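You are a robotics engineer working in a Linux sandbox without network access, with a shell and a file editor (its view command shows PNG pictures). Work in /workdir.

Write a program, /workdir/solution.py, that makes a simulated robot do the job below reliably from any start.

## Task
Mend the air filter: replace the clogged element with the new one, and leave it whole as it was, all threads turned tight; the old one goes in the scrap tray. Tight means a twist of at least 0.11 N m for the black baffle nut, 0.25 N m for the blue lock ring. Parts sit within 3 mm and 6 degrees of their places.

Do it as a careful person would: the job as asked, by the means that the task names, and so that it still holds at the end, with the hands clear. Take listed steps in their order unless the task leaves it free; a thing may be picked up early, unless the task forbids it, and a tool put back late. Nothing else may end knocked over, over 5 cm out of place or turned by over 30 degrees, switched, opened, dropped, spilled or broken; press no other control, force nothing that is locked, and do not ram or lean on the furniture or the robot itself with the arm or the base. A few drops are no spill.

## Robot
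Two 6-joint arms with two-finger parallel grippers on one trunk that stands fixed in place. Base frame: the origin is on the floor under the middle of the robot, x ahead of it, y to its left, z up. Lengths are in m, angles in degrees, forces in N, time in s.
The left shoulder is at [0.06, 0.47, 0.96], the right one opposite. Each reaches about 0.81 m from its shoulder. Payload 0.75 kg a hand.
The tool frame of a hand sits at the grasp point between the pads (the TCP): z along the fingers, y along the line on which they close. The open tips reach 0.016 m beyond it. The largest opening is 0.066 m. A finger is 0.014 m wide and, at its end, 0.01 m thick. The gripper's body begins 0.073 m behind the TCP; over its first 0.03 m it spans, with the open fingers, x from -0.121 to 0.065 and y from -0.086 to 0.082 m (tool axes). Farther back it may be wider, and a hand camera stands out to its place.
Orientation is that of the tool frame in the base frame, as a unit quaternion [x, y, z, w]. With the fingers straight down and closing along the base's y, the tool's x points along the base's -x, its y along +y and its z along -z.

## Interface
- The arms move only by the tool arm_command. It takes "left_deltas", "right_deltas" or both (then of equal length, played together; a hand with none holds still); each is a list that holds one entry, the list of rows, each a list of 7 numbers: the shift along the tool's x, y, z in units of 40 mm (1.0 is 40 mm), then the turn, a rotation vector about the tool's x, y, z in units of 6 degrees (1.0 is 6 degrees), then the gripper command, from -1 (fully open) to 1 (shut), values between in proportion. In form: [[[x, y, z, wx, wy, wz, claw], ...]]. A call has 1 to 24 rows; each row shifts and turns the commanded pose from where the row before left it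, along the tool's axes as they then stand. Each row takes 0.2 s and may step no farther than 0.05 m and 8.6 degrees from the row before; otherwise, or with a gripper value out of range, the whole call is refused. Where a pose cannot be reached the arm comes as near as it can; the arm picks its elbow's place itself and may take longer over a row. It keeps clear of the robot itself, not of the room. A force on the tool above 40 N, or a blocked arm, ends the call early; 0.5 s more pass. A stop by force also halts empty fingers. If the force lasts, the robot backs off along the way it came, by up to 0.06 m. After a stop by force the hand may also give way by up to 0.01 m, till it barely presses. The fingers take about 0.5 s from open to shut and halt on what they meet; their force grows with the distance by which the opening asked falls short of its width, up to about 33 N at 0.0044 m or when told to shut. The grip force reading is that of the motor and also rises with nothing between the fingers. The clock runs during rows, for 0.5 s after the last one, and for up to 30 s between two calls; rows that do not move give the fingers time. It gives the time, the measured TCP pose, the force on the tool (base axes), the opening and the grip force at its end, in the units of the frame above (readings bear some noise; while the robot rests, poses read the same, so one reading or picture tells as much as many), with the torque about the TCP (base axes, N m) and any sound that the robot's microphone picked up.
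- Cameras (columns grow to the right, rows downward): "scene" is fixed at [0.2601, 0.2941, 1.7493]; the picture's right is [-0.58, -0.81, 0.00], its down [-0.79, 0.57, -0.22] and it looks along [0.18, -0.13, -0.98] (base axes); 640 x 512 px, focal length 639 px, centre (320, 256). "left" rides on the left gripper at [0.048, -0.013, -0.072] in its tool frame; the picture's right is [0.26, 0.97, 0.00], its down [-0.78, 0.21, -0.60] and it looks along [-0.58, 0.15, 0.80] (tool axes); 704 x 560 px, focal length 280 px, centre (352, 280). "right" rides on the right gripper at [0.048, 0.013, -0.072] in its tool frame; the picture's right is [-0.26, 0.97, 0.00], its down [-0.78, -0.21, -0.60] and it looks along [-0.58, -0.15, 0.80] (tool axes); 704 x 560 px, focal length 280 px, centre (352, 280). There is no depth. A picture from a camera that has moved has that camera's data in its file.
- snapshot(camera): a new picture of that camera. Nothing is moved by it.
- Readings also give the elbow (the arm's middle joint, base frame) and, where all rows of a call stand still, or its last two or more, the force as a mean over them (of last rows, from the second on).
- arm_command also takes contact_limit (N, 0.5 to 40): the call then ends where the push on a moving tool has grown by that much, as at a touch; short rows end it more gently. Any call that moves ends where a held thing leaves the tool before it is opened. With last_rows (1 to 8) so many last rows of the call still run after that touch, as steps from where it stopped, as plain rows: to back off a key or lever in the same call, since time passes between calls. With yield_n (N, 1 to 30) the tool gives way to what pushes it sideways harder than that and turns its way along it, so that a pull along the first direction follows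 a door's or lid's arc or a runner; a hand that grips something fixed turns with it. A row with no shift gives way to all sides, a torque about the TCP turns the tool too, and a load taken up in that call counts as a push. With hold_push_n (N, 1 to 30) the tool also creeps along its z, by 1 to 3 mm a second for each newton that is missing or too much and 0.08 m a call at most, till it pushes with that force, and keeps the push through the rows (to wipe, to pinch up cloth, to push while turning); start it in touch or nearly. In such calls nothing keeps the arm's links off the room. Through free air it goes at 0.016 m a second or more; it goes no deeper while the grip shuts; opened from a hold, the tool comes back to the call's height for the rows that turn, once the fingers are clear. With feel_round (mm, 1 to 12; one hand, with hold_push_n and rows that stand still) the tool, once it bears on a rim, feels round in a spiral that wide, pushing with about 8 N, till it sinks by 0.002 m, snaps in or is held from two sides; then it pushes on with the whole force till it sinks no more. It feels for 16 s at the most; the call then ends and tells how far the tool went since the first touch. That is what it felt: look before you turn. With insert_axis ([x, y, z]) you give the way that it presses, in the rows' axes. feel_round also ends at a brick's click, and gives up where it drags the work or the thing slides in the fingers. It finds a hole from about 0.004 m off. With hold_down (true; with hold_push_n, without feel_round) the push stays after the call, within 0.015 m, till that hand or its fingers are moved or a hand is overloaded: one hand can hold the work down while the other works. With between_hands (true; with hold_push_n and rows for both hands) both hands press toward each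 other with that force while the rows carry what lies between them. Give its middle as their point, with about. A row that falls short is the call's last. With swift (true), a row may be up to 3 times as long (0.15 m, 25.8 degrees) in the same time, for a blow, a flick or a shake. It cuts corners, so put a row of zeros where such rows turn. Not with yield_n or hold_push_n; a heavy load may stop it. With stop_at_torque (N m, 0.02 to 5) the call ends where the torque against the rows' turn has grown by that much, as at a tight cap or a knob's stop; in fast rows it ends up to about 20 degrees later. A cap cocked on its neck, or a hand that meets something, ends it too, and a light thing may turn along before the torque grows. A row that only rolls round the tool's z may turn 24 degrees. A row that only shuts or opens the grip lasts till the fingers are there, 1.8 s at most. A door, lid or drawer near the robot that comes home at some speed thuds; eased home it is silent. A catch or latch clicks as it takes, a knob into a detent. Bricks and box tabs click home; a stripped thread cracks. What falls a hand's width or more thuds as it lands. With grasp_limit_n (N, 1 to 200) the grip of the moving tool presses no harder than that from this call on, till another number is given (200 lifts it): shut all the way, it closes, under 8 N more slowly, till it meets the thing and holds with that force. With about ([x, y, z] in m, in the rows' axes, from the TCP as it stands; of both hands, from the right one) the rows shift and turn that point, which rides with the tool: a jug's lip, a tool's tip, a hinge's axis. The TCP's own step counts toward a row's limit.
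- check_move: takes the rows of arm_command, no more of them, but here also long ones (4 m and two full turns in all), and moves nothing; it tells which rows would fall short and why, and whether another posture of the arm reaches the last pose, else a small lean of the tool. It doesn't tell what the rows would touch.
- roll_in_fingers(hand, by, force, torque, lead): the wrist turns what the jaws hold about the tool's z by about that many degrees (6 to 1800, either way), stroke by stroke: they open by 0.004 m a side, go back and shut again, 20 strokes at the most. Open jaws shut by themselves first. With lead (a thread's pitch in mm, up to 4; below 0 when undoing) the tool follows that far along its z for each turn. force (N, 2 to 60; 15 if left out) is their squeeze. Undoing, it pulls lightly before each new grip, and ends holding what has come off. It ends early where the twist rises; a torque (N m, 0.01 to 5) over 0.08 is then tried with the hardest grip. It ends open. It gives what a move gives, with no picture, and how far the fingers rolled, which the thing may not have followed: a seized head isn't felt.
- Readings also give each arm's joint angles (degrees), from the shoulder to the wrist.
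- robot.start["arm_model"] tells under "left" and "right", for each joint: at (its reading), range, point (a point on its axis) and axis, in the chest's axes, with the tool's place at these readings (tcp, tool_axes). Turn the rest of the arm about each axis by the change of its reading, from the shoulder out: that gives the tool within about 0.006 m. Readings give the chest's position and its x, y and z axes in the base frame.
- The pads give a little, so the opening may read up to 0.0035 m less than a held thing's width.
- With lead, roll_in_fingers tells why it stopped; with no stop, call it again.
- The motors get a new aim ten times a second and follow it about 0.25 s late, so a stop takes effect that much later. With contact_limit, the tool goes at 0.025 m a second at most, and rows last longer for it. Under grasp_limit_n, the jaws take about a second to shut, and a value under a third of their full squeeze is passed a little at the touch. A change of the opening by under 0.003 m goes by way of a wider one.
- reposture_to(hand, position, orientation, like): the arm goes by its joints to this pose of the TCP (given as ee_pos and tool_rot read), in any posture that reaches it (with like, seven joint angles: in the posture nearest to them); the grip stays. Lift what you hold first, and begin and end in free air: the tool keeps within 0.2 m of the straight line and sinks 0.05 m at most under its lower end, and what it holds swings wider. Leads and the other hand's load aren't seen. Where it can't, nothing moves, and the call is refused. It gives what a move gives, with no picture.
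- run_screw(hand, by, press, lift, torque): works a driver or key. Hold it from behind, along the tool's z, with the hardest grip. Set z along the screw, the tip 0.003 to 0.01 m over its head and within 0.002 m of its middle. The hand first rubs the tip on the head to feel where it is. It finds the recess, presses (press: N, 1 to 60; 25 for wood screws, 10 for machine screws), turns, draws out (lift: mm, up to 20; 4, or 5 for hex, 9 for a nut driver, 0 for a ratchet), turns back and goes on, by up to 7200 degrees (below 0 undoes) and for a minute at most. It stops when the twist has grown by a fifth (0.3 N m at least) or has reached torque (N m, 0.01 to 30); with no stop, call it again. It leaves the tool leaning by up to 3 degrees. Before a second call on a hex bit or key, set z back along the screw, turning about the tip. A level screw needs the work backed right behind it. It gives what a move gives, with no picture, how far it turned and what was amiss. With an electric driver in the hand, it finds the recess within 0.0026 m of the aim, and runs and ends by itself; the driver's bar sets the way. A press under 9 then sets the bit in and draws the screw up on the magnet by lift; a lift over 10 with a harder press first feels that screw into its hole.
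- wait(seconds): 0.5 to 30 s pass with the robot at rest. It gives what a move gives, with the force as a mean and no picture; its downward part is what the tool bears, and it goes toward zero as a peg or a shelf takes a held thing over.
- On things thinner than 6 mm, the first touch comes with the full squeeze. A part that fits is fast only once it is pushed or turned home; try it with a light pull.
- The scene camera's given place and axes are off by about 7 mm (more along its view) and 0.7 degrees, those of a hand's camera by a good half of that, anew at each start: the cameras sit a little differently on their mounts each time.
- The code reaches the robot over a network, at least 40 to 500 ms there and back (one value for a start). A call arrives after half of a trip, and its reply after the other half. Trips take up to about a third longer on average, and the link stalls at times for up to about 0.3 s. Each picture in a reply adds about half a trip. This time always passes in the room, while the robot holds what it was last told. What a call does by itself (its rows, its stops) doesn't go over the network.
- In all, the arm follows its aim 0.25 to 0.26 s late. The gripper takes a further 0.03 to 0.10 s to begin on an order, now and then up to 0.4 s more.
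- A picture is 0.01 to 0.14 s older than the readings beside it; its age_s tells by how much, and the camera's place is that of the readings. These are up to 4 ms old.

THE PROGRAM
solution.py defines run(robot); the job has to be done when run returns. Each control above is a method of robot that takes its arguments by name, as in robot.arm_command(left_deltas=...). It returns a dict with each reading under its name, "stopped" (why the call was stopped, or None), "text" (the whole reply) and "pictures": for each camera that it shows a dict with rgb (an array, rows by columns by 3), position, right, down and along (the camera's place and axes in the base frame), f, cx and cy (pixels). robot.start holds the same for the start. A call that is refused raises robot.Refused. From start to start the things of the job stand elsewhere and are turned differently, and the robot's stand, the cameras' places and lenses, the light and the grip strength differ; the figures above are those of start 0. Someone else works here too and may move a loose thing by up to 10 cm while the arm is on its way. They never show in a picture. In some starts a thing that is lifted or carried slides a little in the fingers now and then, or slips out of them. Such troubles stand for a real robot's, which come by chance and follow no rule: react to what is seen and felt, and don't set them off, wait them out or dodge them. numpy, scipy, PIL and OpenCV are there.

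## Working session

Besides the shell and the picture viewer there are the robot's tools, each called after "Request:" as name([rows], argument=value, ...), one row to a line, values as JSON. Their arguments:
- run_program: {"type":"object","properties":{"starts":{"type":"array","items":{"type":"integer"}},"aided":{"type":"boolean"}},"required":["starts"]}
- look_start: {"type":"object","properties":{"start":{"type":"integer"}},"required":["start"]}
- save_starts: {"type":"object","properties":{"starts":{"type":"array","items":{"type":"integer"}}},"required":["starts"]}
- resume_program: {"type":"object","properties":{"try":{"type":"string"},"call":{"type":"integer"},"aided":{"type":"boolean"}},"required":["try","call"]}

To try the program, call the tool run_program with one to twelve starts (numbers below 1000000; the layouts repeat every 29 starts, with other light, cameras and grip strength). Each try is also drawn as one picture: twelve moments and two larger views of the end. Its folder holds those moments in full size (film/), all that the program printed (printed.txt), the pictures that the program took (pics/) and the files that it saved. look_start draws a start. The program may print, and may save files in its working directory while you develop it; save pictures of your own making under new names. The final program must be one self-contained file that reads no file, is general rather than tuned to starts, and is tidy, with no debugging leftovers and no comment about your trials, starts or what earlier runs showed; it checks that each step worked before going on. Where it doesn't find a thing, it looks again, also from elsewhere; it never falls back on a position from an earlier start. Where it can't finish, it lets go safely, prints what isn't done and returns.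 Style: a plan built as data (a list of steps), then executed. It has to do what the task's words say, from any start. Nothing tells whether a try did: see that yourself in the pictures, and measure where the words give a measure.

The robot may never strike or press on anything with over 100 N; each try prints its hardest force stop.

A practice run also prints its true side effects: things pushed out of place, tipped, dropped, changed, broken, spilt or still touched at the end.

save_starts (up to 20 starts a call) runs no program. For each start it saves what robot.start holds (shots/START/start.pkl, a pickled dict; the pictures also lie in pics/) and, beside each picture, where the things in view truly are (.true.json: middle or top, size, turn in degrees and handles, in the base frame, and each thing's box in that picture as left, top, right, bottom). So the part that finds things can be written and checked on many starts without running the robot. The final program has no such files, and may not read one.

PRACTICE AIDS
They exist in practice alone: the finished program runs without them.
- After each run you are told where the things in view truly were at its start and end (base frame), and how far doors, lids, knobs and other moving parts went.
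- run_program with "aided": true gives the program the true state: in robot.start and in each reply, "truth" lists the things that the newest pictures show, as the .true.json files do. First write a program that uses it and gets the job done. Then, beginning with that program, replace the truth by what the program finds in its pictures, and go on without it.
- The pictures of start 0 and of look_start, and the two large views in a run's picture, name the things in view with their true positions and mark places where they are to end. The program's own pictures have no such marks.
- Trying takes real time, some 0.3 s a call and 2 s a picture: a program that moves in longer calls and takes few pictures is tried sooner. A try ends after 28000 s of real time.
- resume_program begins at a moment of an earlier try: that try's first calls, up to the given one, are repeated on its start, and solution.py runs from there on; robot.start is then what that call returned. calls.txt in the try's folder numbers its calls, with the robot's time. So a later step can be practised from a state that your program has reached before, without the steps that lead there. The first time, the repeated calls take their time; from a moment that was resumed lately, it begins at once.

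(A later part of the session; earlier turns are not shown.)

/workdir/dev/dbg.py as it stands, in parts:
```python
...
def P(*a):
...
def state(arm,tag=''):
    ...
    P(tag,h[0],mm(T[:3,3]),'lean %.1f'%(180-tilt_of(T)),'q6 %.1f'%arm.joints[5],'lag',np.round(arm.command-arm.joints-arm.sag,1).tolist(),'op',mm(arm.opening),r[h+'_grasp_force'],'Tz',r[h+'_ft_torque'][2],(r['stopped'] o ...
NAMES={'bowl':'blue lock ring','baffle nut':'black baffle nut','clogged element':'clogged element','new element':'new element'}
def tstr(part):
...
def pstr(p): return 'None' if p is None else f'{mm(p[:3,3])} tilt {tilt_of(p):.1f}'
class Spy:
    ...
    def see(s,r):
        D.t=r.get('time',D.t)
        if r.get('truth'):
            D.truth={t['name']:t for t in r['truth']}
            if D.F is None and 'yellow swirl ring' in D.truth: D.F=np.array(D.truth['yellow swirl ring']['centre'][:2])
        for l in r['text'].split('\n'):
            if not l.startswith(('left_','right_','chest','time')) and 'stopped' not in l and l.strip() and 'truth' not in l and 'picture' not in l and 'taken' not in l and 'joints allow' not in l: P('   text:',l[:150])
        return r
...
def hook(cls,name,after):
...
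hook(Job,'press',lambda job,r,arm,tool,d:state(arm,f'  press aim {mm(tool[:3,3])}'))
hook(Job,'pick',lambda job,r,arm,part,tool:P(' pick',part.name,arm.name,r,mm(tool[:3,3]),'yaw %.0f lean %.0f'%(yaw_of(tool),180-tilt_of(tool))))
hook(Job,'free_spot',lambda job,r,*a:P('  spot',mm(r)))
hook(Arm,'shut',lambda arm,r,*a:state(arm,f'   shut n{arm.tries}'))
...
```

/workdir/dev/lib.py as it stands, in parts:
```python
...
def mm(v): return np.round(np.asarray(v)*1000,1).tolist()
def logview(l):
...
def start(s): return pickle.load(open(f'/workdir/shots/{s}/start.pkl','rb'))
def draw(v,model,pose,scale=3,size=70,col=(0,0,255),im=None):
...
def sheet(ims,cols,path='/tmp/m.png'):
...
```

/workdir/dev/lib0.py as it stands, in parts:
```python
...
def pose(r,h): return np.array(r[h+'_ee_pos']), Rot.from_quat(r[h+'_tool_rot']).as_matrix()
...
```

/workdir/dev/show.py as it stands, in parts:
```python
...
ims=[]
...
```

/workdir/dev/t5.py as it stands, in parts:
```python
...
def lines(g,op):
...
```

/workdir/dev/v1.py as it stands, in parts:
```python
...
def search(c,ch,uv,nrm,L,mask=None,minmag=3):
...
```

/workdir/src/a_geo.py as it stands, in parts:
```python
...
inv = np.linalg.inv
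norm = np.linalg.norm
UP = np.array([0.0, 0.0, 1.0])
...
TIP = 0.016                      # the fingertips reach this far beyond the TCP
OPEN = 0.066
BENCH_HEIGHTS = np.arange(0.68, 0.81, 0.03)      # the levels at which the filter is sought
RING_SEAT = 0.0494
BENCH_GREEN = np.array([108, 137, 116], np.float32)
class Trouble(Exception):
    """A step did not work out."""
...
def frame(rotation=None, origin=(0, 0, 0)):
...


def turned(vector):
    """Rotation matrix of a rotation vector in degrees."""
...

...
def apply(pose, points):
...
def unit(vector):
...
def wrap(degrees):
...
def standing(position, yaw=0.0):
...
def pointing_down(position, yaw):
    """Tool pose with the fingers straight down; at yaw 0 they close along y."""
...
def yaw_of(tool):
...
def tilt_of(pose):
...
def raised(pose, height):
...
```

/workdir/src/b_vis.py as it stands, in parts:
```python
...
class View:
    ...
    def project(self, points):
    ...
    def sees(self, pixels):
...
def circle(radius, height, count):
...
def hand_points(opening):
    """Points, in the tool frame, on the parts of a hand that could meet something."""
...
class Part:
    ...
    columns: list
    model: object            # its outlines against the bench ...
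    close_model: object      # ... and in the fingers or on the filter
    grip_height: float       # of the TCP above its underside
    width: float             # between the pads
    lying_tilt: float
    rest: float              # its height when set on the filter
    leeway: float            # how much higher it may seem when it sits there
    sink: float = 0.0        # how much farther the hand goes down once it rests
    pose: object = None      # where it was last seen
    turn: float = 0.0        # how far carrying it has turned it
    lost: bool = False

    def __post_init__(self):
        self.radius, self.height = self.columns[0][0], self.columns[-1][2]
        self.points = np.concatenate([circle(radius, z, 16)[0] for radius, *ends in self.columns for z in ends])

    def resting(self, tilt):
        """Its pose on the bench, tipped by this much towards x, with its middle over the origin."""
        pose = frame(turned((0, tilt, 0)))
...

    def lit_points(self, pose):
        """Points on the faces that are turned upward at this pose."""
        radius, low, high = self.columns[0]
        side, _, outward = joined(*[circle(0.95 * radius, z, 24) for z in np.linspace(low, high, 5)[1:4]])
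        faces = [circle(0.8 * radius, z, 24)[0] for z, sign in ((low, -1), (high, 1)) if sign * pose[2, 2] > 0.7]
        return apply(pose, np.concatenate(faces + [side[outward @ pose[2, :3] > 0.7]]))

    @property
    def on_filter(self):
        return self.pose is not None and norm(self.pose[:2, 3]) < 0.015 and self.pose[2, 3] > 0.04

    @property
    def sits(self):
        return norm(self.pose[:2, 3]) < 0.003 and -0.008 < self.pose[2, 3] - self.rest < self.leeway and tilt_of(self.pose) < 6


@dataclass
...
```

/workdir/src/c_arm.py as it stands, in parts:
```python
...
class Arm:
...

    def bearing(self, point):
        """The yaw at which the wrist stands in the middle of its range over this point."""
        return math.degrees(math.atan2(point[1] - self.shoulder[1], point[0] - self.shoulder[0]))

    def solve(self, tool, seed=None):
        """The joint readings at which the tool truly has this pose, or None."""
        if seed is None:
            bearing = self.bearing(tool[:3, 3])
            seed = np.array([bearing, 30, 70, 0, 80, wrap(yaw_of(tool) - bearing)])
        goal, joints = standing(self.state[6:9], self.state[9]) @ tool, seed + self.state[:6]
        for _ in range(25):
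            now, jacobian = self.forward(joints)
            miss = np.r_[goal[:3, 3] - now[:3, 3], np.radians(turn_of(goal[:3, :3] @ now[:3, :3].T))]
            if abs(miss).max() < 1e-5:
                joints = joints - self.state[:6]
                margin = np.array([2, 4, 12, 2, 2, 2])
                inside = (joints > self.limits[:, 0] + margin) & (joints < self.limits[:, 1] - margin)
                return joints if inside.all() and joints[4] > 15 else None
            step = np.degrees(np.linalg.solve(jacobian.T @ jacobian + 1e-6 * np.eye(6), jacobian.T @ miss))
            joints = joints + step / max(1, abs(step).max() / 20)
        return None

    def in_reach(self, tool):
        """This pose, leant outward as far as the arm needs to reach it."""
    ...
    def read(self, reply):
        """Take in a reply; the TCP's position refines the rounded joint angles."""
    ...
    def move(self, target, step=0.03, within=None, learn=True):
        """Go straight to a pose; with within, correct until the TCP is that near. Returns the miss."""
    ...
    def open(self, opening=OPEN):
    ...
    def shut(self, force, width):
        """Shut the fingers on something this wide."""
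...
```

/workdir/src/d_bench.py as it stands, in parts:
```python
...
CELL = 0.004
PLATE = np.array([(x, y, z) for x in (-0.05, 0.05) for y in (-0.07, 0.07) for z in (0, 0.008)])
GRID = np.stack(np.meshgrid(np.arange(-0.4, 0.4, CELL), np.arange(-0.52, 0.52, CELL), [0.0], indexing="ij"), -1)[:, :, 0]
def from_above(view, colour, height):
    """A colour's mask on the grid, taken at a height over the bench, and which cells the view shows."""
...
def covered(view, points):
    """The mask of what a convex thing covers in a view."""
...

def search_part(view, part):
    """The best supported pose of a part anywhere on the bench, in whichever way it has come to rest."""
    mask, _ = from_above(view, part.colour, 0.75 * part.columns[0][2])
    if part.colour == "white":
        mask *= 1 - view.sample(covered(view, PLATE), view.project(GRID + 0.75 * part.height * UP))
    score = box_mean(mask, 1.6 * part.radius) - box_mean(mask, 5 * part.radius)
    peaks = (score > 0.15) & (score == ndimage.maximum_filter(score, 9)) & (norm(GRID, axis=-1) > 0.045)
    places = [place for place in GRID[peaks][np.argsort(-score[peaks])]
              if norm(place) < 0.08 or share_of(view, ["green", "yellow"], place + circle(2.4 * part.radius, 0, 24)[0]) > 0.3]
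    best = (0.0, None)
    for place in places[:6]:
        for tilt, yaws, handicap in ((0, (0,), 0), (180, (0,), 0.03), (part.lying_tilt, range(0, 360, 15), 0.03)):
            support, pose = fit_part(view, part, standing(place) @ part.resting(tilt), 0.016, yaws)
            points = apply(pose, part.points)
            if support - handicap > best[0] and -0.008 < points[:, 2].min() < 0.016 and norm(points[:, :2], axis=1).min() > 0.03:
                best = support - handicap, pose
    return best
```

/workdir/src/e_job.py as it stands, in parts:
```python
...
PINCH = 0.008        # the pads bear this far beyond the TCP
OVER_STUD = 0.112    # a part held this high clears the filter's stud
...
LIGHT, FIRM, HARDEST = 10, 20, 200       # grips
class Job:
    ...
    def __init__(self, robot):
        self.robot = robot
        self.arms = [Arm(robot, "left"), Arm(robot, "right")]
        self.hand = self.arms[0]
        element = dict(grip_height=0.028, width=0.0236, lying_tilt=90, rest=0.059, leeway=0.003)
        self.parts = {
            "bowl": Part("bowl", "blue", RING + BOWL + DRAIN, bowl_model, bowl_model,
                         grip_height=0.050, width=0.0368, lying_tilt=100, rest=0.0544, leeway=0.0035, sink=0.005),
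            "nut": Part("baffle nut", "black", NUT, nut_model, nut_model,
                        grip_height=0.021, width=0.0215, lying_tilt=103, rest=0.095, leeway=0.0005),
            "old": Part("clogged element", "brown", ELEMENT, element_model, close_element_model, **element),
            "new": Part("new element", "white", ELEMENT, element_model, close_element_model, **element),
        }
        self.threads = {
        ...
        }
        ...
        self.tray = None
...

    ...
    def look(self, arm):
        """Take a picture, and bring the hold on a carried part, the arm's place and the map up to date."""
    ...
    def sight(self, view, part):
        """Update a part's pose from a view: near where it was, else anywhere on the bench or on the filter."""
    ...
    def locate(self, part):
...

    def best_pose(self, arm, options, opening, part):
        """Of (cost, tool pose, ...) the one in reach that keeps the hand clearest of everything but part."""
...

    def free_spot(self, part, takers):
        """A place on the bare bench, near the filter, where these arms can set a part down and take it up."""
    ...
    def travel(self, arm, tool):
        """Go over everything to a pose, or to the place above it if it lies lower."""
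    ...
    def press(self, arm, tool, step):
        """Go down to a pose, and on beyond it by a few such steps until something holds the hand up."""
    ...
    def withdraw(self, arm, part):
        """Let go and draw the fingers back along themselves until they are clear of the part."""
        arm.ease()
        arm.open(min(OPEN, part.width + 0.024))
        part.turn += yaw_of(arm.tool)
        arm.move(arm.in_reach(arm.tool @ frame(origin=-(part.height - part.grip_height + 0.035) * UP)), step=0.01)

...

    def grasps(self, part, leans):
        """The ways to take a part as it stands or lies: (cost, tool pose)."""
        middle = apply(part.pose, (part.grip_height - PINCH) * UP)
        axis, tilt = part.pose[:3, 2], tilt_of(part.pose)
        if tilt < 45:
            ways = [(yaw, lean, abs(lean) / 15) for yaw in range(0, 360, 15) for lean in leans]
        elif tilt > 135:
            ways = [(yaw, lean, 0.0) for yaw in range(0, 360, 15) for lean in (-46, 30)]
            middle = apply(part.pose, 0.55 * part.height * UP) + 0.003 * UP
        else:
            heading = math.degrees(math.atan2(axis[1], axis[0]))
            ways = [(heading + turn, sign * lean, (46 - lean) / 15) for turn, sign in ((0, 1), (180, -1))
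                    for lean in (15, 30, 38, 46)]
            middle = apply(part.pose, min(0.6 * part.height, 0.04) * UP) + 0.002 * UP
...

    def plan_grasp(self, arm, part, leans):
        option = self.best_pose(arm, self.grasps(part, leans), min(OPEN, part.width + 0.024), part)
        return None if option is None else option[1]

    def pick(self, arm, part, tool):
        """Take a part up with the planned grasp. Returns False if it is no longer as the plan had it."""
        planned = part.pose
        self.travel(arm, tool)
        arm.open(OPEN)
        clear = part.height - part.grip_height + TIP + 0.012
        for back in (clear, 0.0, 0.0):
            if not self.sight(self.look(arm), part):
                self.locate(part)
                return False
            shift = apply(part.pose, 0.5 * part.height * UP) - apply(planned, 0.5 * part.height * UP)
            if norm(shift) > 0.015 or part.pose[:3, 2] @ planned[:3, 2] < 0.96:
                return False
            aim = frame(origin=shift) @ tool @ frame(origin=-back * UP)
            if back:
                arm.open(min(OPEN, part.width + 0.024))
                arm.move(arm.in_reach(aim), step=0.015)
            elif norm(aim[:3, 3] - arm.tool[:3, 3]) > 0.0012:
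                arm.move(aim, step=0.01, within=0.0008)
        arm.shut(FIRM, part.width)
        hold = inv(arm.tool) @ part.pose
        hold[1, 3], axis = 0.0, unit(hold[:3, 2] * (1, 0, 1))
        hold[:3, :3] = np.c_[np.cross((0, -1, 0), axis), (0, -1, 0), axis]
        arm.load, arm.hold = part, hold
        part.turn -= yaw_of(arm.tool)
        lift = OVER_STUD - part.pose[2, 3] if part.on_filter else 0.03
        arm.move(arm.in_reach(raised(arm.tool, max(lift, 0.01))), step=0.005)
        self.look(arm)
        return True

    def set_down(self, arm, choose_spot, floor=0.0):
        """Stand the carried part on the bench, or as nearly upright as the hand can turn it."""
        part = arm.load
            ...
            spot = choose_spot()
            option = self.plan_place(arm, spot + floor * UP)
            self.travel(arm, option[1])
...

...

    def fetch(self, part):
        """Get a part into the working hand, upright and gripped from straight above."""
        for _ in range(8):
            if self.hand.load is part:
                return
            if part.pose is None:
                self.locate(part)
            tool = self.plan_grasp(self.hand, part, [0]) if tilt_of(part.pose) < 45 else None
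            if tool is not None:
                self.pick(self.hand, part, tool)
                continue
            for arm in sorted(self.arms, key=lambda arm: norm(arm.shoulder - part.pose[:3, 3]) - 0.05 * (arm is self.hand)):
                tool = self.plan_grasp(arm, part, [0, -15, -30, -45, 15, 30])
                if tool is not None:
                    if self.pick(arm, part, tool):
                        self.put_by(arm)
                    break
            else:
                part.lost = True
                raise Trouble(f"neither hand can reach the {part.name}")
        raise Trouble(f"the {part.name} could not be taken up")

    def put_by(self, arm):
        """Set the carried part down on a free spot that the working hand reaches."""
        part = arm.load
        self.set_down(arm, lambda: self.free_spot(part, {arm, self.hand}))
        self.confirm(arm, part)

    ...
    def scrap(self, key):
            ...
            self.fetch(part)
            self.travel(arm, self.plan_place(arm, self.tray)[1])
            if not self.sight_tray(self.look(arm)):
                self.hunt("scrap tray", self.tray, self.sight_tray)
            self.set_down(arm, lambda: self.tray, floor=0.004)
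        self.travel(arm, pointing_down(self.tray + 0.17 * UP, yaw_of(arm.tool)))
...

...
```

```bash
cd /workdir && sed -i "s/and 'joints allow' not in l/and 'joints allow' not in l and 'stops so far' not in l/" dev/dbg.py && ls runs/022_start14/film runs/022_start14/pics | head -60; grep -v " shut n\|jump\|stops so" runs/022_start14/dbg.txt | awk '/STEP 2/{p=1} p' | sed 's/new element//' | cut -c1-150 | tail -n +24 | head -24; python3 dev/show.py runs/022_start14/log.pkl 3 0.6 - 13 14 15 16 17 18
```

```text
runs/022_start14/film:
00_0s.png
01_24s.png
02_42s.png
03_62s.png
04_73s.png
05_87s.png
06_107s.png
07_122s.png
08_145s.png
09_170s.png
10_190s.png
11_216s.png

runs/022_start14/pics:
000_left.json
000_left.png
000_right.json
000_right.png
000_scene.json
000_scene.png
004_right.json
004_right.png
005_right.json
005_right.png
006_right.json
006_right.png
009_right.json
009_right.png
012_right.json
012_right.png
016_left.json
016_left.png
017_left.json
017_left.png
018_left.json
018_left.png
020_left.json
020_left.png
023_left.json
023_left.png
026_left.json
026_left.png
030_left.json
030_left.png
035_left.json
035_left.png
038_left.json
038_left.png
049_left.json
049_left.png
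050_scene.json
050_scene.png
057_left.json
057_left.png
062_left.json
062_left.png
066_left.json
066_left.png
069_left.json
129/73  recovered
138/77   #17 sight  True [138.4, 69.7, 3.6] tilt 0.4  TRUE [138.0, 70.0] foot 0 tilt 180 yaw 64.0
143/80   #18 sight  True [137.9, 69.2, 2.3] tilt 0.3  TRUE [138.0, 70.0] foot 0 tilt 180 yaw 64.0
151/86   #19 sight  True [137.7, 68.9, 1.9] tilt 0.4  TRUE [138.0, 70.0] foot 0 tilt 180 yaw 64.0
156/89   #20 hold [-0.9, -0.0, 28.7] 0.1 s 0.91 at [137.9, 68.6, 26.6] tilt 0.1  TRUE [139.0, 70.0] foot 25 tilt 180 yaw 63.0
156/89  pick  left True [134.1, 71.4, 35.8] yaw -105 lean 0
156/89 FETCHED  TRUE [139.0, 70.0] foot 25 tilt 180 yaw 63.0 [-0.9, -0.0, 28.7] slant 0.1
156/89   spot [124.0, 64.0, 0.0]
164/93    text: heard: thud
167/95   STOP l [123.6, 64.9, 150.7] lean 0.2 q6 -42.5 lag [-0.0, 0.1, 0.2, -0.1, -0.2, 0.1] op 0.1 10.6 Tz 0.03 
170/98 DROPPED  from [123.6, 64.9, 150.7]  TRUE [89.0, 78.0] foot -4 tilt 90 yaw 69.0
175/104   #21 sight  True [75.8, 84.0, 16.9] tilt 90.0  TRUE [89.0, 78.0] foot -4 tilt 90 yaw 69.0
175/104  recovered
181/107   #22 sight  True [75.4, 83.5, 16.1] tilt 91.0  TRUE [89.0, 78.0] foot -4 tilt 90 yaw 69.0
186/110   #23 sight  True [75.1, 83.4, 15.1] tilt 90.3  TRUE [89.0, 78.0] foot -4 tilt 90 yaw 69.0
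196/117   #24 sight  True [75.4, 83.2, 14.1] tilt 90.6  TRUE [89.0, 78.0] foot -4 tilt 90 yaw 69.0
200/120   #25 hold [16.5, -0.1, 16.2] -76.3 s 1.00 at [75.3, 82.6, 42.4] tilt 91.2  TRUE [89.0, 78.0] foot 25 tilt 90 yaw 69.0
200/120  pick  left True [94.3, 76.7, 26.6] yaw -21 lean 15
200/120   spot [124.0, 64.0, 0.0]
206/124  recovered
206/124 FETCHED  TRUE [90.0, 77.0] foot 150 tilt 89 yaw 69.0 [16.5, -0.1, 16.2] slant -76.3
206/124 TROUBLE the left hand cannot set the  down
209/127  recovered
209/127 STEP 2 exp real 283
```

View /workdir/runs/022_start14/film.png

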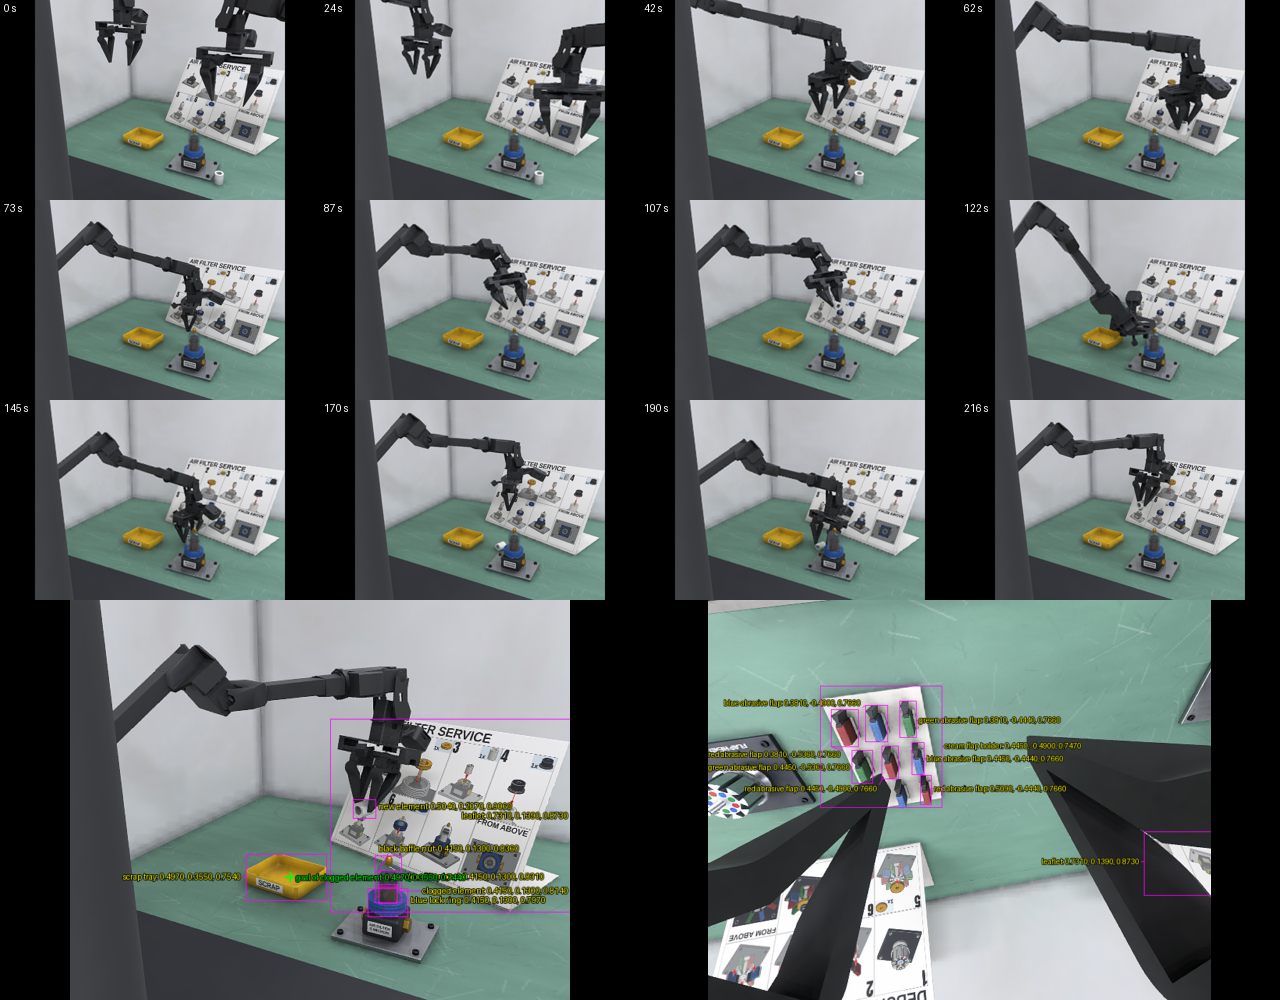

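```bash
cd /workdir && python3 -c "
import cv2,numpy as np
a=[cv2.imread(f'runs/022_start14/film/{n}.png') for n in ('07_122s','04_73s')]
print(a[0].shape)
h,w=a[0].shape[:2]
cv2.imwrite('/tmp/m.png',np.hstack([cv2.resize(i[int(h*.2):int(h*.9),int(w*.25):int(w*.85)],None,fx=1.8,fy=1.8,interpolation=cv2.INTER_CUBIC) for i in a]))"
```

```text
(400, 640, 3)
```

View /tmp/m.png

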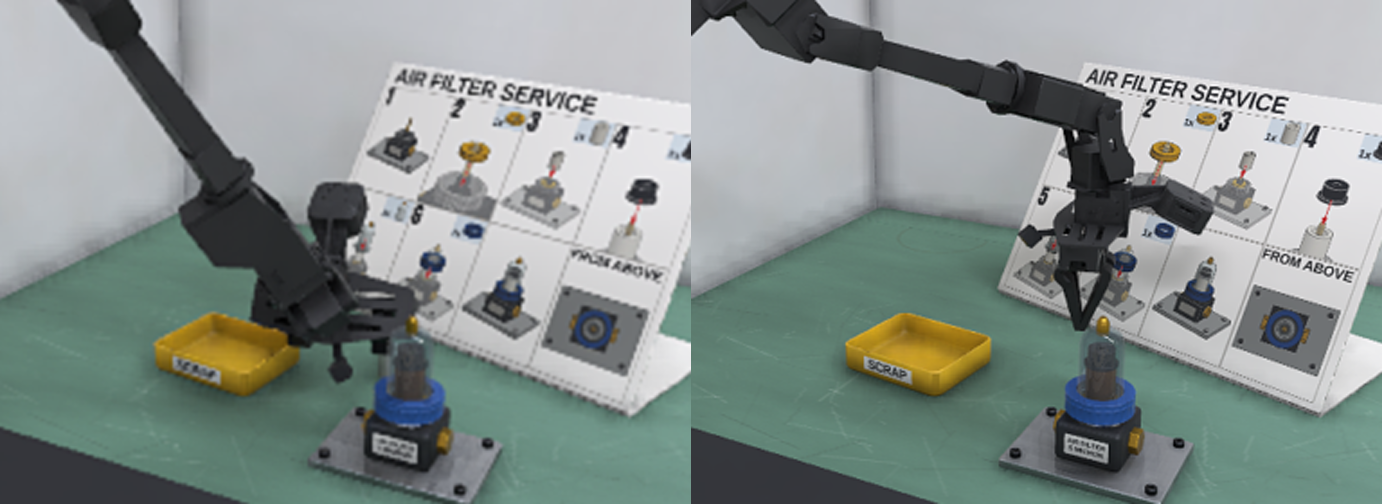

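```bash
cd /workdir && python3 - <<'EOF'
exec(open('dev/lib.py').read())
L=pickle.load(open('runs/022_start14/log.pkl','rb'))
T=L[16]['tool']; print(np.round(T,3)); 
for dz in (0,-.018):
  T2=raised(T,dz); print('tcp',mm(T2[:3,3]))
  for n,p in dict(cam=L[16]['mount'][:3,3],slabL=(0.035,-.086,-.073),slabR=(0.035,.086,-.073),px=(0.065,0,-.073),px2=(0.065,0,-.103)).items(): print('  ',n,mm(apply(T2,p)))
EOF
grep -n "" runs/022_start14/calls.txt | sed -n 72,82p | cut -c1-200; python3 -c "
import json,glob
for f in sorted(glob.glob('/workdir/runs/022_start14/pics/0[7-9]*.json'))[:1]: print(open(f).read()[:600])"
```

```text
[[-0.61 -0.04  0.79  0.12]
 [-0.08  1.   -0.01  0.07]
 [-0.79 -0.07 -0.62  0.06]
 [ 0.    0.    0.    1.  ]]
tcp [119.5, 64.8, 59.9]
   cam [36.6, 49.8, 68.2]
   slabL [43.9, -23.0, 83.1]
   slabR [37.0, 148.5, 71.7]
   px [22.0, 60.5, 53.8]
   px2 [-1.6, 60.7, 72.3]
tcp [119.5, 64.8, 41.9]
   cam [36.6, 49.8, 50.2]
   slabL [43.9, -23.0, 65.1]
   slabR [37.0, 148.5, 53.7]
   px [22.0, 60.5, 35.8]
   px2 [-1.6, 60.7, 54.3]
72:72 127.9 s arm_command
73:73 128.7 s arm_command
74:74 134.2 s arm_command
75:75 137.6 s arm_command
76:76 138.3 s arm_command
77:77 138.4 s snapshot
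78:78 139.8 s arm_command
79:79 142.7 s arm_command
80:80 142.7 s snapshot
81:81 144.9 s arm_command
82:82 146.5 s arm_command
{"position": [0.5474, 0.175, 0.8785], "right": [-0.9278, 0.3264, 0.1804], "down": [0.3266, 0.9447, -0.0299], "along": [-0.1802, 0.0311, -0.9832], "f": 279.9, "cx": 352.0, "cy": 280.0, "age_s": 0.045}
```

```bash
cd /workdir && cat dev/show.py | head -30; python3 dev/show.py runs/022_start12/log.pkl 3 0.7 - 20 21 22 23 24 25
```

```text
import pickle,sys,cv2,numpy as np
# show.py log cols scale crop(x0,y0,x1,y1|-) idx...
L=pickle.load(open(sys.argv[1],'rb')); cols=int(sys.argv[2]); sc=float(sys.argv[3]); c=sys.argv[4]
if len(sys.argv)==5:
    print([(i,l['tag']) for i,l in enumerate(L)]); sys.exit()
ims=[]
for i in map(int,sys.argv[5:]):
    im=L[i]['rgb']
    if isinstance(im,bytes): im=cv2.imdecode(np.frombuffer(im,np.uint8),1)
    im=im[:,:,::-1]
    if c!='-': x0,y0,x1,y1=map(int,c.split(',')); im=im[y0:y1,x0:x1]
    im=cv2.resize(im,None,fx=sc,fy=sc,interpolation=cv2.INTER_CUBIC if sc>1 else cv2.INTER_AREA).copy()
    cv2.putText(im,f"{i} {L[i]['tag']}",(4,16),0,.5,(0,0,255),1); ims.append(im)
while len(ims)%cols: ims.append(ims[0]*0)
cv2.imwrite('/tmp/m.png',np.vstack([np.hstack(ims[i:i+cols]) for i in range(0,len(ims),cols)]))
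```

View /tmp/m.png

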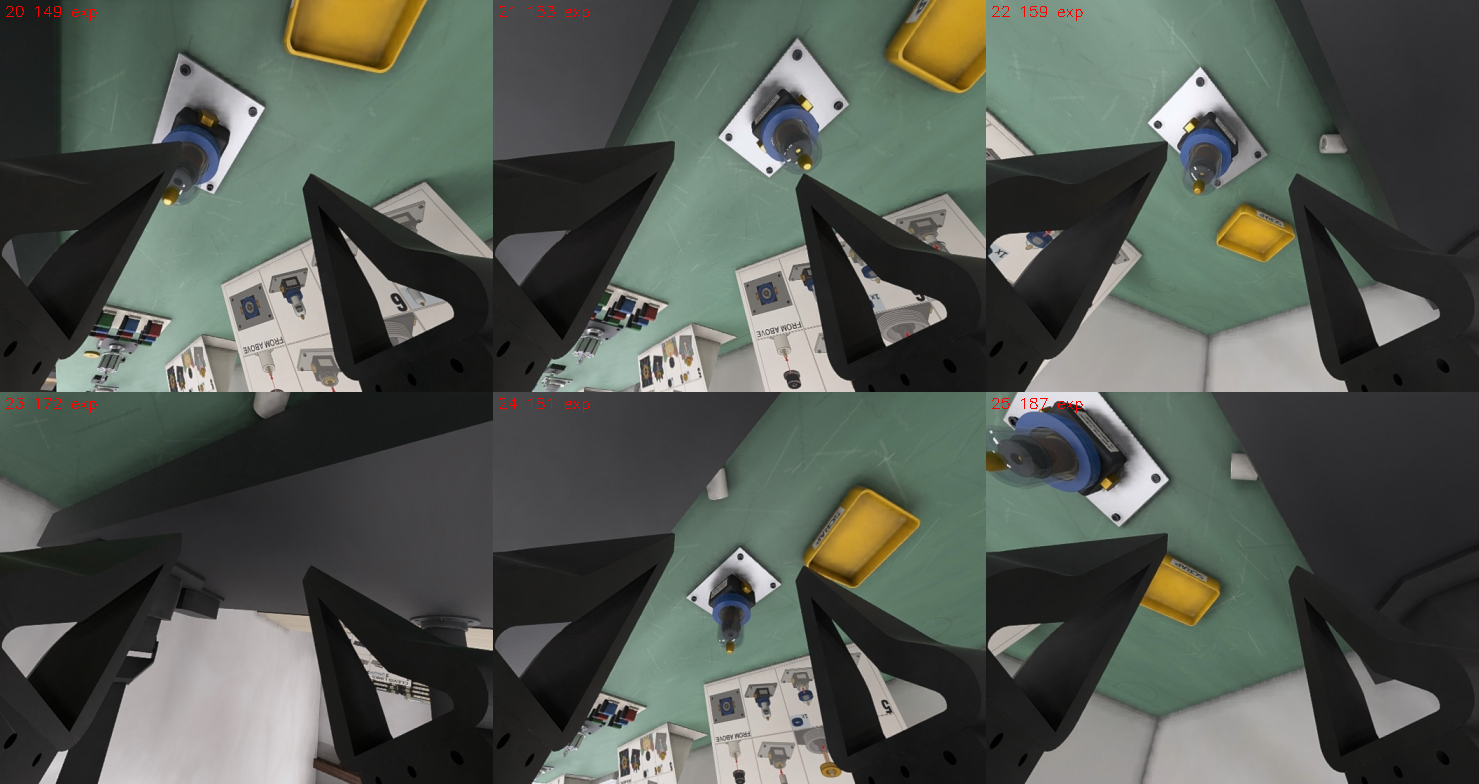

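```bash
cd /workdir && python3 - <<'EOF'
exec(open('dev/lib.py').read())
L=pickle.load(open('runs/022_start14/log.pkl','rb'))
ims=[]
for i,p in ((7,(-.04,-.09,0)),(8,(-.04,-.09,0)),(18,(.138,.07,0)),(19,(.138,.07,0)),(12,(.107,.038,0)),(13,(.107,.038,0))):
    ims.append(draw(logview(L[i]),lambda e:[],standing(p),scale=3,size=70))
sheet(ims,3)
EOF
```

```text
(no output)
```

View /tmp/m.png

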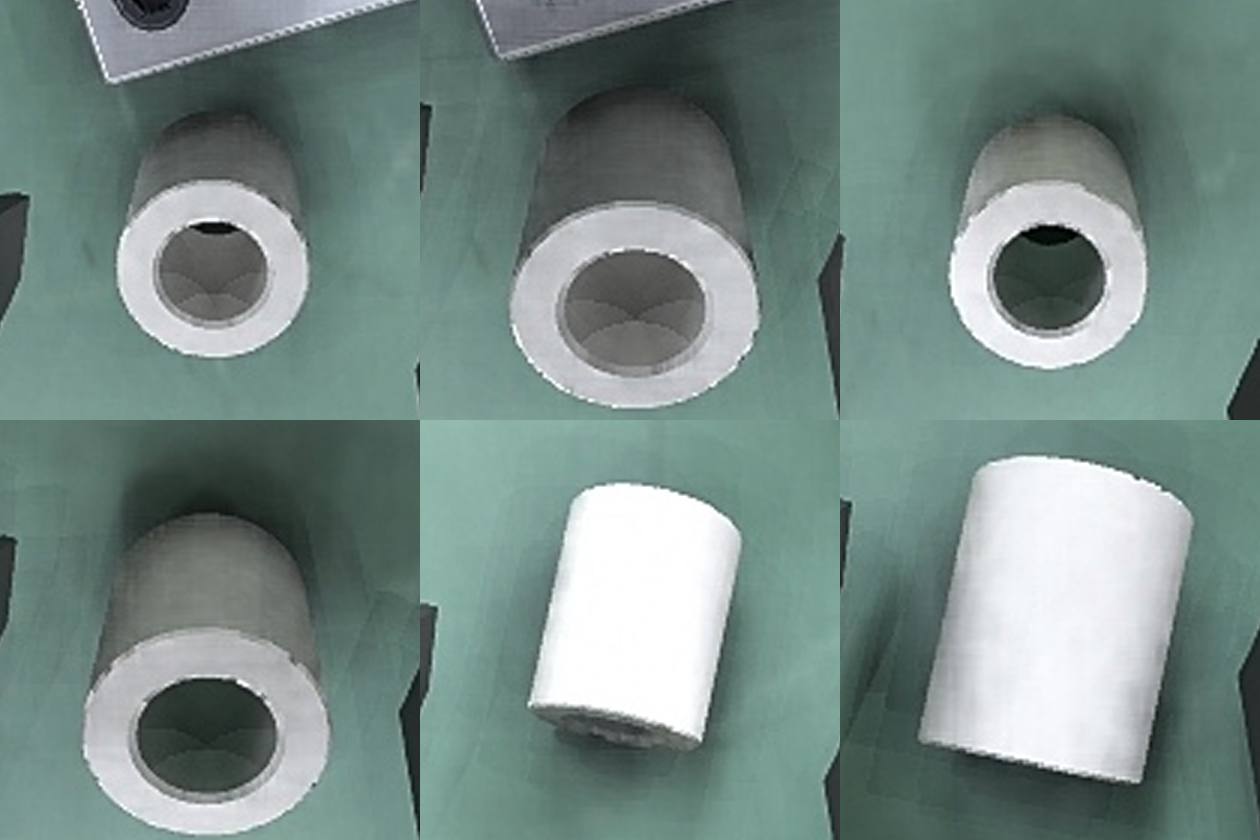

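```bash
cd /workdir && grep -h "text:" runs/022_*/dbg.txt | grep -v "stops so far\|heard" | sed 's/^[0-9/]* *//' | sed 's/[0-9.]\+/N/g' | sort | uniq -c | sort -rn | head; grep -v " shut n\|jump\|stops so\|sight.*False" runs/022_start2/dbg.txt | sed 's/new element//' | cut -c1-170 | tail -32; grep -v "jump\|stops so" runs/022_start12/dbg.txt | sed 's/new element//' | cut -c1-170 | tail -8
```

```text
     15 text: left hand out of reach, approached as far as the arm can: row N (row N: the arm would meet the robot's body; short by N m and N degrees)
684/276 TROUBLE in recover the  is nowhere to be seen
871/339 TROUBLE in recover the  is nowhere to be seen
1057/401 TROUBLE in recover the  is nowhere to be seen
1242/461 TROUBLE in pick the  is nowhere to be seen
1257/470   #147 sight  True [231.5, -50.6, 2.7] tilt 0.0 
1257/470  recovered
1331/497   #157 sight  True [-198.9, 454.0, 12.4] tilt 90.1  TRUE [-807.0, 321.0] foot -740 tilt 180 yaw -69.0
1331/497  recovered
1339/502   #159 sight  True [-198.5, 460.4, 12.6] tilt 89.9  TRUE [-807.0, 321.0] foot -740 tilt 180 yaw -69.0
1339/502  pick  left False [-176.2, 453.9, 20.7] yaw -0 lean 38
1348/507   #161 sight  True [-198.0, 469.9, 13.2] tilt 90.2  TRUE [-807.0, 321.0] foot -740 tilt 180 yaw -69.0
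1348/507  pick  left False [-175.8, 460.3, 20.9] yaw -0 lean 38
1367/514   #163 sight  True [-198.0, 479.8, 13.1] tilt 90.9  TRUE [-807.0, 321.0] foot -740 tilt 180 yaw -69.0
1367/514  pick  left False [-174.4, 469.9, 20.7] yaw 180 lean 46
1387/521   #165 sight  True [-198.5, 492.3, 13.4] tilt 90.9  TRUE [-807.0, 321.0] foot -740 tilt 180 yaw -69.0
1387/521  pick  left False [-174.5, 479.8, 20.4] yaw 180 lean 46
1407/528   #167 sight  True [-198.0, 504.5, 13.5] tilt 90.5  TRUE [-807.0, 321.0] foot -740 tilt 180 yaw -69.0
1407/528  pick  left False [-174.9, 492.4, 20.7] yaw -180 lean 46
1427/535   #169 sight  True [-198.1, 510.0, 13.2] tilt 90.5  TRUE [-807.0, 321.0] foot -740 tilt 180 yaw -69.0
1427/535  pick  left False [-174.5, 504.4, 20.9] yaw 180 lean 46
1448/543   #171 sight  True [-198.2, 520.3, 13.4] tilt 91.1  TRUE [-807.0, 321.0] foot -740 tilt 180 yaw -69.0
1448/543  pick  left False [-174.5, 509.9, 20.6] yaw 180 lean 46
1470/551   #173 sight  True [-198.0, 525.6, 15.2] tilt 90.9  TRUE [-807.0, 321.0] foot -740 tilt 180 yaw -69.0
1470/551  pick  left False [-174.6, 520.2, 20.6] yaw 180 lean 46
1475/555  recovered
1483/557   STOP l [-160.3, 489.3, 163.2] lean 44.9 q6 154.2 lag [-1.8, 0.0, 0.5, 0.9, -0.6, 0.0] op 65.8 0.0 Tz 0.0 stopped in row 12 (left hand): the force on the tool p
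1483/557 TROUBLE in move the left arm was stopped (stopped in row 12 (left hand): the force on the tool passed its limit at 40 N (the readings are from after the stop); t
1488/562  recovered
1489/563   STOP l [-162.3, 487.3, 171.5] lean 45.6 q6 151.3 lag [-1.8, 0.3, 0.6, 1.1, -0.6, -0.4] op 65.8 0.1 Tz -0.14 stopped in row 4 (left hand): the force on the tool
1489/563 TROUBLE in move the left arm was stopped (stopped in row 4 (left hand): the force on the tool passed its limit at 43 N (the readings are from after the stop); th
1489/563 {'': ([-0.342, 0.401, 0.015], 180), 'black baffle nut': ([0.465, 0.08, 0.836], 0), 'blue lock ring': ([0.465, 0.08, 0.797], 0), 'clogged element': ([0.465, 0.08,
1489/563 END real 1654
949/398    text: left hand out of reach, approached as far as the arm can: row 12 (row 12: the arm would meet the robot's body; short by 0.01 m and 1.0 degrees)
952/399    text: left hand out of reach, approached as far as the arm can: row 12 (row 12: the arm would meet the robot's body; short by 0.007 m and 1.0 degrees)
955/400    text: left hand out of reach, approached as far as the arm can: row 13 (row 13: the arm would meet the robot's body; short by 0.008 m and 1.0 degrees)
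958/401    text: left hand out of reach, approached as far as the arm can: row 13 (row 13: the arm would meet the robot's body; short by 0.009 m and 1.0 degrees)
961/402    text: left hand out of reach, approached as far as the arm can: row 13 (row 13: the arm would meet the robot's body; short by 0.009 m and 1.0 degrees)
963/403 TROUBLE in shut the fingers shut to 0.0000 m instead of 0.0236 m
963/403 {'': ([0.185, 0.19, 0.753], 90), 'black baffle nut': ([0.315, 0.08, 0.836], 0), 'blue lock ring': ([0.315, 0.08, 0.797], 0), 'clogged element': ([0.315, 0.08, 0.8
963/403 END real 1051
```

```bash
cd /workdir && cat > dev/ed.py <<'EOF'
def sub(path, old, new):
    s=open(path).read(); assert s.count(old)==1,(path,old[:60],s.count(old)); open(path,'w').write(s.replace(old,new))
def redo(path, name, new):
    """replace a def (method or function) by name"""
    import re
    s=open(path).read(); m=re.search(r'^( *)def '+name+r'\(',s,re.M); assert m,name
    ind=len(m[1]); lines=s[m.start():].split('\n'); n=1
    while n<len(lines) and (not lines[n].strip() or len(lines[n])-len(lines[n].lstrip())>ind): n+=1
    while not lines[n-1].strip(): n-=1
    open(path,'w').write(s[:m.start()]+new.strip('\n')+'\n'+'\n'.join(lines[n:]))
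A='src/a_geo.py';B='src/b_vis.py';C='src/c_arm.py';D='src/d_bench.py';E='src/e_job.py';F='src/f_run.py'
EOF
python3 - <<'EOF'
exec(open('dev/ed.py').read())
sub(A,"OPEN = 0.066\n","OPEN = 0.066\nTRUNK_FRONT = 0.17               # the robot's own body reaches this far ahead\n")
sub(B,"""    sink: float = 0.0        # how much farther the hand goes down once it rests
""","""    sink: float = 0.0        # how much farther the hand goes down once it rests
    reversible: bool = False
""")
sub(B,"""        self.points = np.concatenate([circle(radius, z, 16)[0] for radius, *ends in self.columns for z in ends])
""","""        self.points = np.concatenate([circle(radius, z, 16)[0] for radius, *ends in self.columns for z in ends])
        self.waist = np.mean(max((ends for _, *ends in self.columns), key=np.ptp)) * UP
        self.gape = min(OPEN, self.width + 0.024)
""")
sub(E,"lying_tilt=90, rest=0.059, leeway=0.003)","lying_tilt=90, rest=0.059, leeway=0.003, reversible=True)")
sub(C,'''    @property
    def shoulder(self):
        return apply(inv(standing(self.state[6:9], self.state[9])), self.pivots[1])
''','''    @property
    def bench(self):
        """The bench frame's pose in the base frame."""
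        return standing(self.state[6:9], self.state[9])

    @property
    def shoulder(self):
        return apply(inv(self.bench), self.pivots[1])
''')
sub(C,"goal, joints = standing(self.state[6:9], self.state[9]) @ tool,","goal, joints = self.bench @ tool,")
redo(E,'best_pose','''
    def best_pose(self, arm, options, part):
        """Of (cost, tool pose, ...) the cheapest in reach at which the hand clears all but part, or None."""
        things, room, rated = self.things(part), self.room(), []
        shape = np.r_[hand_points(part.gape), hand_points(part.gape) - 0.04 * UP]
        for cost, tool, *rest in options:
            points = apply(tool, shape)
            aside = norm(points[:, None, :2] - things[:, :2], axis=2) - things[:, 2]
            gap = np.maximum(aside, points[:, 2:] - things[:, 3]).min()
            if gap > 0.001 and points[:, 2].min() > 0.0005 and apply(arm.bench, points)[:, 0].min() > TRUNK_FRONT:
                cells = ((points[:, :2] - GRID[0, 0, :2]) / CELL).T
                overhang = np.clip(0.015 - ndimage.map_coordinates(room, cells, order=1, mode="nearest"), 0, None)
                wrist = abs(wrap(yaw_of(tool) - arm.bearing(tool[:3, 3])))
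                cost += 400 * max(0.0, 0.018 - gap) + 30 * overhang.max() + 30 * overhang.mean() + wrist / 300
                rated.append((cost, tool, *rest))
        for option in sorted(rated, key=lambda option: option[0]):
            if all(arm.solve(raised(option[1], height)) is not None for height in (0.0, 0.04)):
                return option
        return None
''')
redo(E,'free_spot','''
    def free_spots(self, part, takers):
        """(cost, place) on the bare bench, near the filter, where these arms can set a part down and take it up."""
        places, things, room = GRID[..., :2], self.things(part), self.room()
        aside = norm(places[..., None, :] - things[:, :2], axis=-1) - things[:, 2]
        score = (2 * np.minimum(np.minimum(room, aside.min(-1)), part.radius + 0.02) + 0.6 * np.minimum(room, 0.09)
                 + 0.6 * np.minimum(aside[..., things[:, 3] > 0.07].min(-1), 0.11)
                 + 0.5 * np.minimum(aside.min(-1), 0.06) - 0.15 * norm(places, axis=-1))
        for arm in takers:
            reach = norm(places - arm.shoulder[:2], axis=-1)
            score -= 3 * np.clip(0.28 - reach, 0, None) + 3 * np.clip(reach - 0.555, 0, None)
        score[np.minimum(room, aside.min(-1)) < part.radius + 0.004] = -np.inf
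        spots = []
        while len(spots) < 12 and score.max() > -np.inf:
            spots.append((-100 * score.max(), GRID.reshape(-1, 3)[score.argmax()]))
            score[norm(GRID - spots[-1][1], axis=-1) < 0.04] = -np.inf
        return spots
''')
redo(E,'grasps','''
    def grasps(self, part, leans):
        """The ways to take a part as it stands or lies: (cost, tool pose). To hold it askew costs more."""
        axis, tilt, ways = part.pose[:3, 2], tilt_of(part.pose), []
        middle = apply(part.pose, (part.grip_height - PINCH) * UP if tilt < 45 else part.waist) + 0.002 * UP * (tilt > 45)
        heading = math.degrees(math.atan2(axis[1], axis[0]))
        for yaw in (heading, heading + 180) if 12 < tilt < 168 else range(0, 360, 15):
            for lean in leans:
                tool = pointing_down(middle, yaw) @ frame(turned((0, lean, 0))) @ frame(origin=-PINCH * UP)
                along = -tool[:3, 2] @ axis
                ways.append((math.degrees(math.acos(np.clip(abs(along) if part.reversible else along, -1, 1))) / 10, tool))
        return ways
''')
redo(E,'plan_grasp','''
    def plan_grasp(self, arm, part, leans):
        option = self.best_pose(arm, self.grasps(part, leans), part)
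        return None if option is None else option[1]
''')
redo(E,'pick','''
    def pick(self, arm, part, tool):
        """Take a part up with the planned grasp, unless it is no longer as the plan had it."""
        planned = part.pose
        self.travel(arm, pointing_down(tool[:3, 3], yaw_of(tool)))
        arm.open(OPEN)
        for back in (part.height - part.grip_height + TIP + 0.012, 0.0, 0.0):
            if not self.sight(self.look(arm), part):
                return self.locate(part)
            shift = apply(part.pose, part.waist) - apply(planned, part.waist)
            if norm(shift) > 0.015 or abs(part.pose[:3, 2] @ planned[:3, 2]) < 0.96:
                return
            aim = frame(origin=shift) @ tool @ frame(origin=-back * UP)
            if back:
                arm.open(part.gape)
                if tilt_of(tool) < 179:
                    self.travel(arm, aim)
                arm.move(arm.in_reach(aim), step=0.015)
            elif norm(aim[:3, 3] - arm.tool[:3, 3]) > 0.0012:
                arm.move(aim, step=0.01, within=0.0008)
        arm.shut(FIRM, part.width)
        hold = inv(arm.tool) @ part.pose
        if part.reversible and hold[2, 2] > 0:
            hold = hold @ frame(turned((0, 180, 0)), part.height * UP)
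        hold[1, 3], axis = 0.0, unit(hold[:3, 2] * (1, 0, 1))
        hold[:3, :3] = np.c_[np.cross((0, -1, 0), axis), (0, -1, 0), axis]
        arm.load, arm.hold = part, hold
        part.turn -= yaw_of(arm.tool)
        lift = OVER_STUD - part.pose[2, 3] if part.on_filter else 0.03
        arm.move(arm.in_reach(raised(arm.tool, max(lift, 0.01))), step=0.005)
        self.look(arm)
''')
redo(E,'set_down','''
    def set_down(self, arm, spots):
        """Stand the carried part at one of spots(), or as nearly upright as the hand can turn it."""
        part = arm.load
        for _ in range(4):
            _, tool, resting = self.plan_place(arm, spots())
            self.travel(arm, tool)
            view = self.look(arm)
            bare, seen = from_above(view, "green", 0.0)
            near = norm(GRID[..., :2] - resting[:2, 3], axis=-1) < part.radius + 0.008
            taken = near & seen & (bare + from_above(view, "yellow", 0.0)[0] < 0.5)
            if taken.sum() < 8:
                break
            self.blocked |= taken
        arm.move(raised(resting @ inv(arm.hold), 0.02), step=0.015)
        self.look(arm)
        self.press(arm, resting @ inv(arm.hold), 0.0035)
        part.pose = arm.tool @ arm.hold
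        self.withdraw(arm, part)
''')
redo(E,'plan_place','''
    def plan_place(self, arm, spots):
        """(cost, tool pose, part's pose) for resting the carried part at the best of these spots."""
        part, options = arm.load, []
        tilts = {np.sign(arm.slant) * max(0.0, abs(arm.slant) - lean) for lean in (52, 44, 36, 28, 15)}
        for tilt in tilts:
            for cost, spot in spots:
                for yaw in range(0, 360, 15):
                    resting = standing(spot, yaw) @ part.resting(tilt)
                    options.append((cost + abs(tilt) / 4, resting @ inv(arm.hold), resting))
        option = self.best_pose(arm, options, part)
        if option is None:
            raise Trouble(f"the {arm.name} hand cannot set the {part.name} down")
        return option
''')
redo(E,'fetch','''
    def fetch(self, part):
        """Get a part into the working hand, gripped along its axis; if need be, stand it up or hand it on first."""
        for _ in range(10):
            if self.hand.load is part and abs(self.hand.slant) < 15:
                return
            holders = [arm for arm in self.arms if arm.load]
            if holders:
                self.put_by(holders[0])
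            elif part.pose is None or part.lost:
                self.locate(part)
            else:
                self.pick(*self.plan_pick(part))
        raise Trouble(f"the {part.name} could not be taken up")

    def plan_pick(self, part):
        """(arm, part, tool pose): the working hand from straight above if it can, else the nearer hand."""
        arms = sorted(self.arms, key=lambda arm: norm(arm.shoulder - part.pose[:3, 3]) - 0.05 * (arm is self.hand))
        ways = [(arm, (0, 15, -15, 28, -28, 38, -38, 46, -46)) for arm in arms]
        for arm, leans in [(self.hand, [0])] * (tilt_of(part.pose) < 12) + ways:
            option = self.best_pose(arm, self.grasps(part, leans), part)
            if option is not None:
                return arm, part, option[1]
        part.lost = True
        raise Trouble(f"neither hand can reach the {part.name}")
''')
s=open(E).read(); i=s.index("    def plan_grasp("); j=s.index("    def pick("); open(E,'w').write(s[:i]+s[j:])
sub(E,"lambda: self.free_spot(part, {arm, self.hand})","lambda: self.free_spots(part, {arm, self.hand})")
sub(E,"""            self.travel(arm, self.plan_place(arm, self.tray)[1])
""","""            self.travel(arm, self.plan_place(arm, [(0, self.tray)])[1])
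""")
sub(E,"self.set_down(arm, lambda: self.tray, floor=0.004)","self.set_down(arm, lambda: [(0, self.tray + 0.004 * UP)])")
sub(E,"        arm.open(min(OPEN, part.width + 0.024))\n        part.turn","        arm.open(part.gape)\n        part.turn")
sub(C,'''    def bearing(self, point):''','''    @property
    def slant(self):
        """The angle between the carried part's axis and the fingers."""
        return math.degrees(math.atan2(self.hold[0, 2], -self.hold[2, 2]))

    def bearing(self, point):''')
sub(D,'''def search_part(view, part):''','''def stands_free(view, points):
    """Whether a view shows bench, tray or the filter's plate round most of a thing."""
    inside = covered(view, points)
    around = (cv2.dilate(inside, np.ones((7, 7))) > inside) & ~view.blind
    ground = view.colour["green"] + view.colour["yellow"] + covered(view, PLATE) > 0
    return view.sees(view.project(points)).mean() > 0.5 and ground[around].mean() > 0.55


def search_part(view, part):''')
sub(D,"""            if support - handicap > best[0] and -0.008 < points[:, 2].min() < 0.016 and norm(points[:, :2], axis=1).min() > 0.03:
""","""            rests = -0.008 < points[:, 2].min() < 0.016 and norm(points[:, :2], axis=1).min() > 0.03
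            if support - handicap > best[0] and rests and stands_free(view, points):
""")
sub('dev/dbg.py',"hook(Job,'free_spot',lambda job,r,*a:P('  spot',mm(r)))","hook(Job,'plan_place',lambda job,r,*a:P('  place cost %.1f'%r[0],pstr(r[2]),'yaw %.0f lean %.0f'%(yaw_of(r[1]),180-tilt_of(r[1]))))")
sub('dev/dbg.py',"arm.name,r,mm(tool[:3,3])","arm.name,bool(arm.load),mm(tool[:3,3])")
EOF
cat dev/t7.py | head -40
```

```text
exec(open('/workdir/dev/lib.py').read())
job=parts(); R={}; bad=[]
seen=set()
for n,c in enumerate(cases(sys.argv[1])):
    if c['kind']=='height' or (c['run'],c['i'],c['key']) in seen: continue
    seen.add((c['run'],c['i'],c['key']))
    part=job.parts[c['key']]; v=fingers_only(logview(c['l']),c['l'])
    if c['tilt']>5 or not v.sees(v.project(apply(standing(c['p']),part.points[:32]))).mean()>.8: continue
    d=norm(v.pose[:3,3]-c['p'])
    if c['kind']=='hold':
        f=Fit(v,part.close_model,c['l']['tool']@c['l']['hold'],[0.003, 0.0006, 0.003, 0.008, 0.06, 1e-4], (8, 5, 3, 2)); s,p=f.support,f.pose; g='hold'
    else:
        s,p=fit_part(v,part,standing(c['p']+(.001,.001,.001))); g=('F' if c['p'][2]>.04 else 'B')+('near' if d<.16 else 'mid' if d<.26 else 'far')
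        if g[0]=="B" and (c["run"]!="018_start14" or n%8==0):
            s2,p2=search_part(v,part)
            if s2<.62 or norm(p2[:2,3]-c['p'][:2])>.01 or tilt_of(p2)>20: bad.append((c['run'],c['i'],c['key'],'%.2f %.2f d%.2f'%(s,s2,d),None if p2 is None else (mm(p2[:3,3]-c['p']),round(tilt_of(p2)))))
    R.setdefault((c['key'],g),[]).append([*(p[:3,3]-c['p'])*1000,s])
for k,a in sorted(R.items()):
    a=np.array(a); print(k,len(a),f"z {a[:,2].mean():.1f}±{a[:,2].std():.1f} xy {np.sqrt((a[:,:2]**2).mean()):.1f} s {a[:,3].mean():.2f} low",np.sort(a[:,3])[:4])
print(len(bad)); [print(b) for b in bad[:25]]
```

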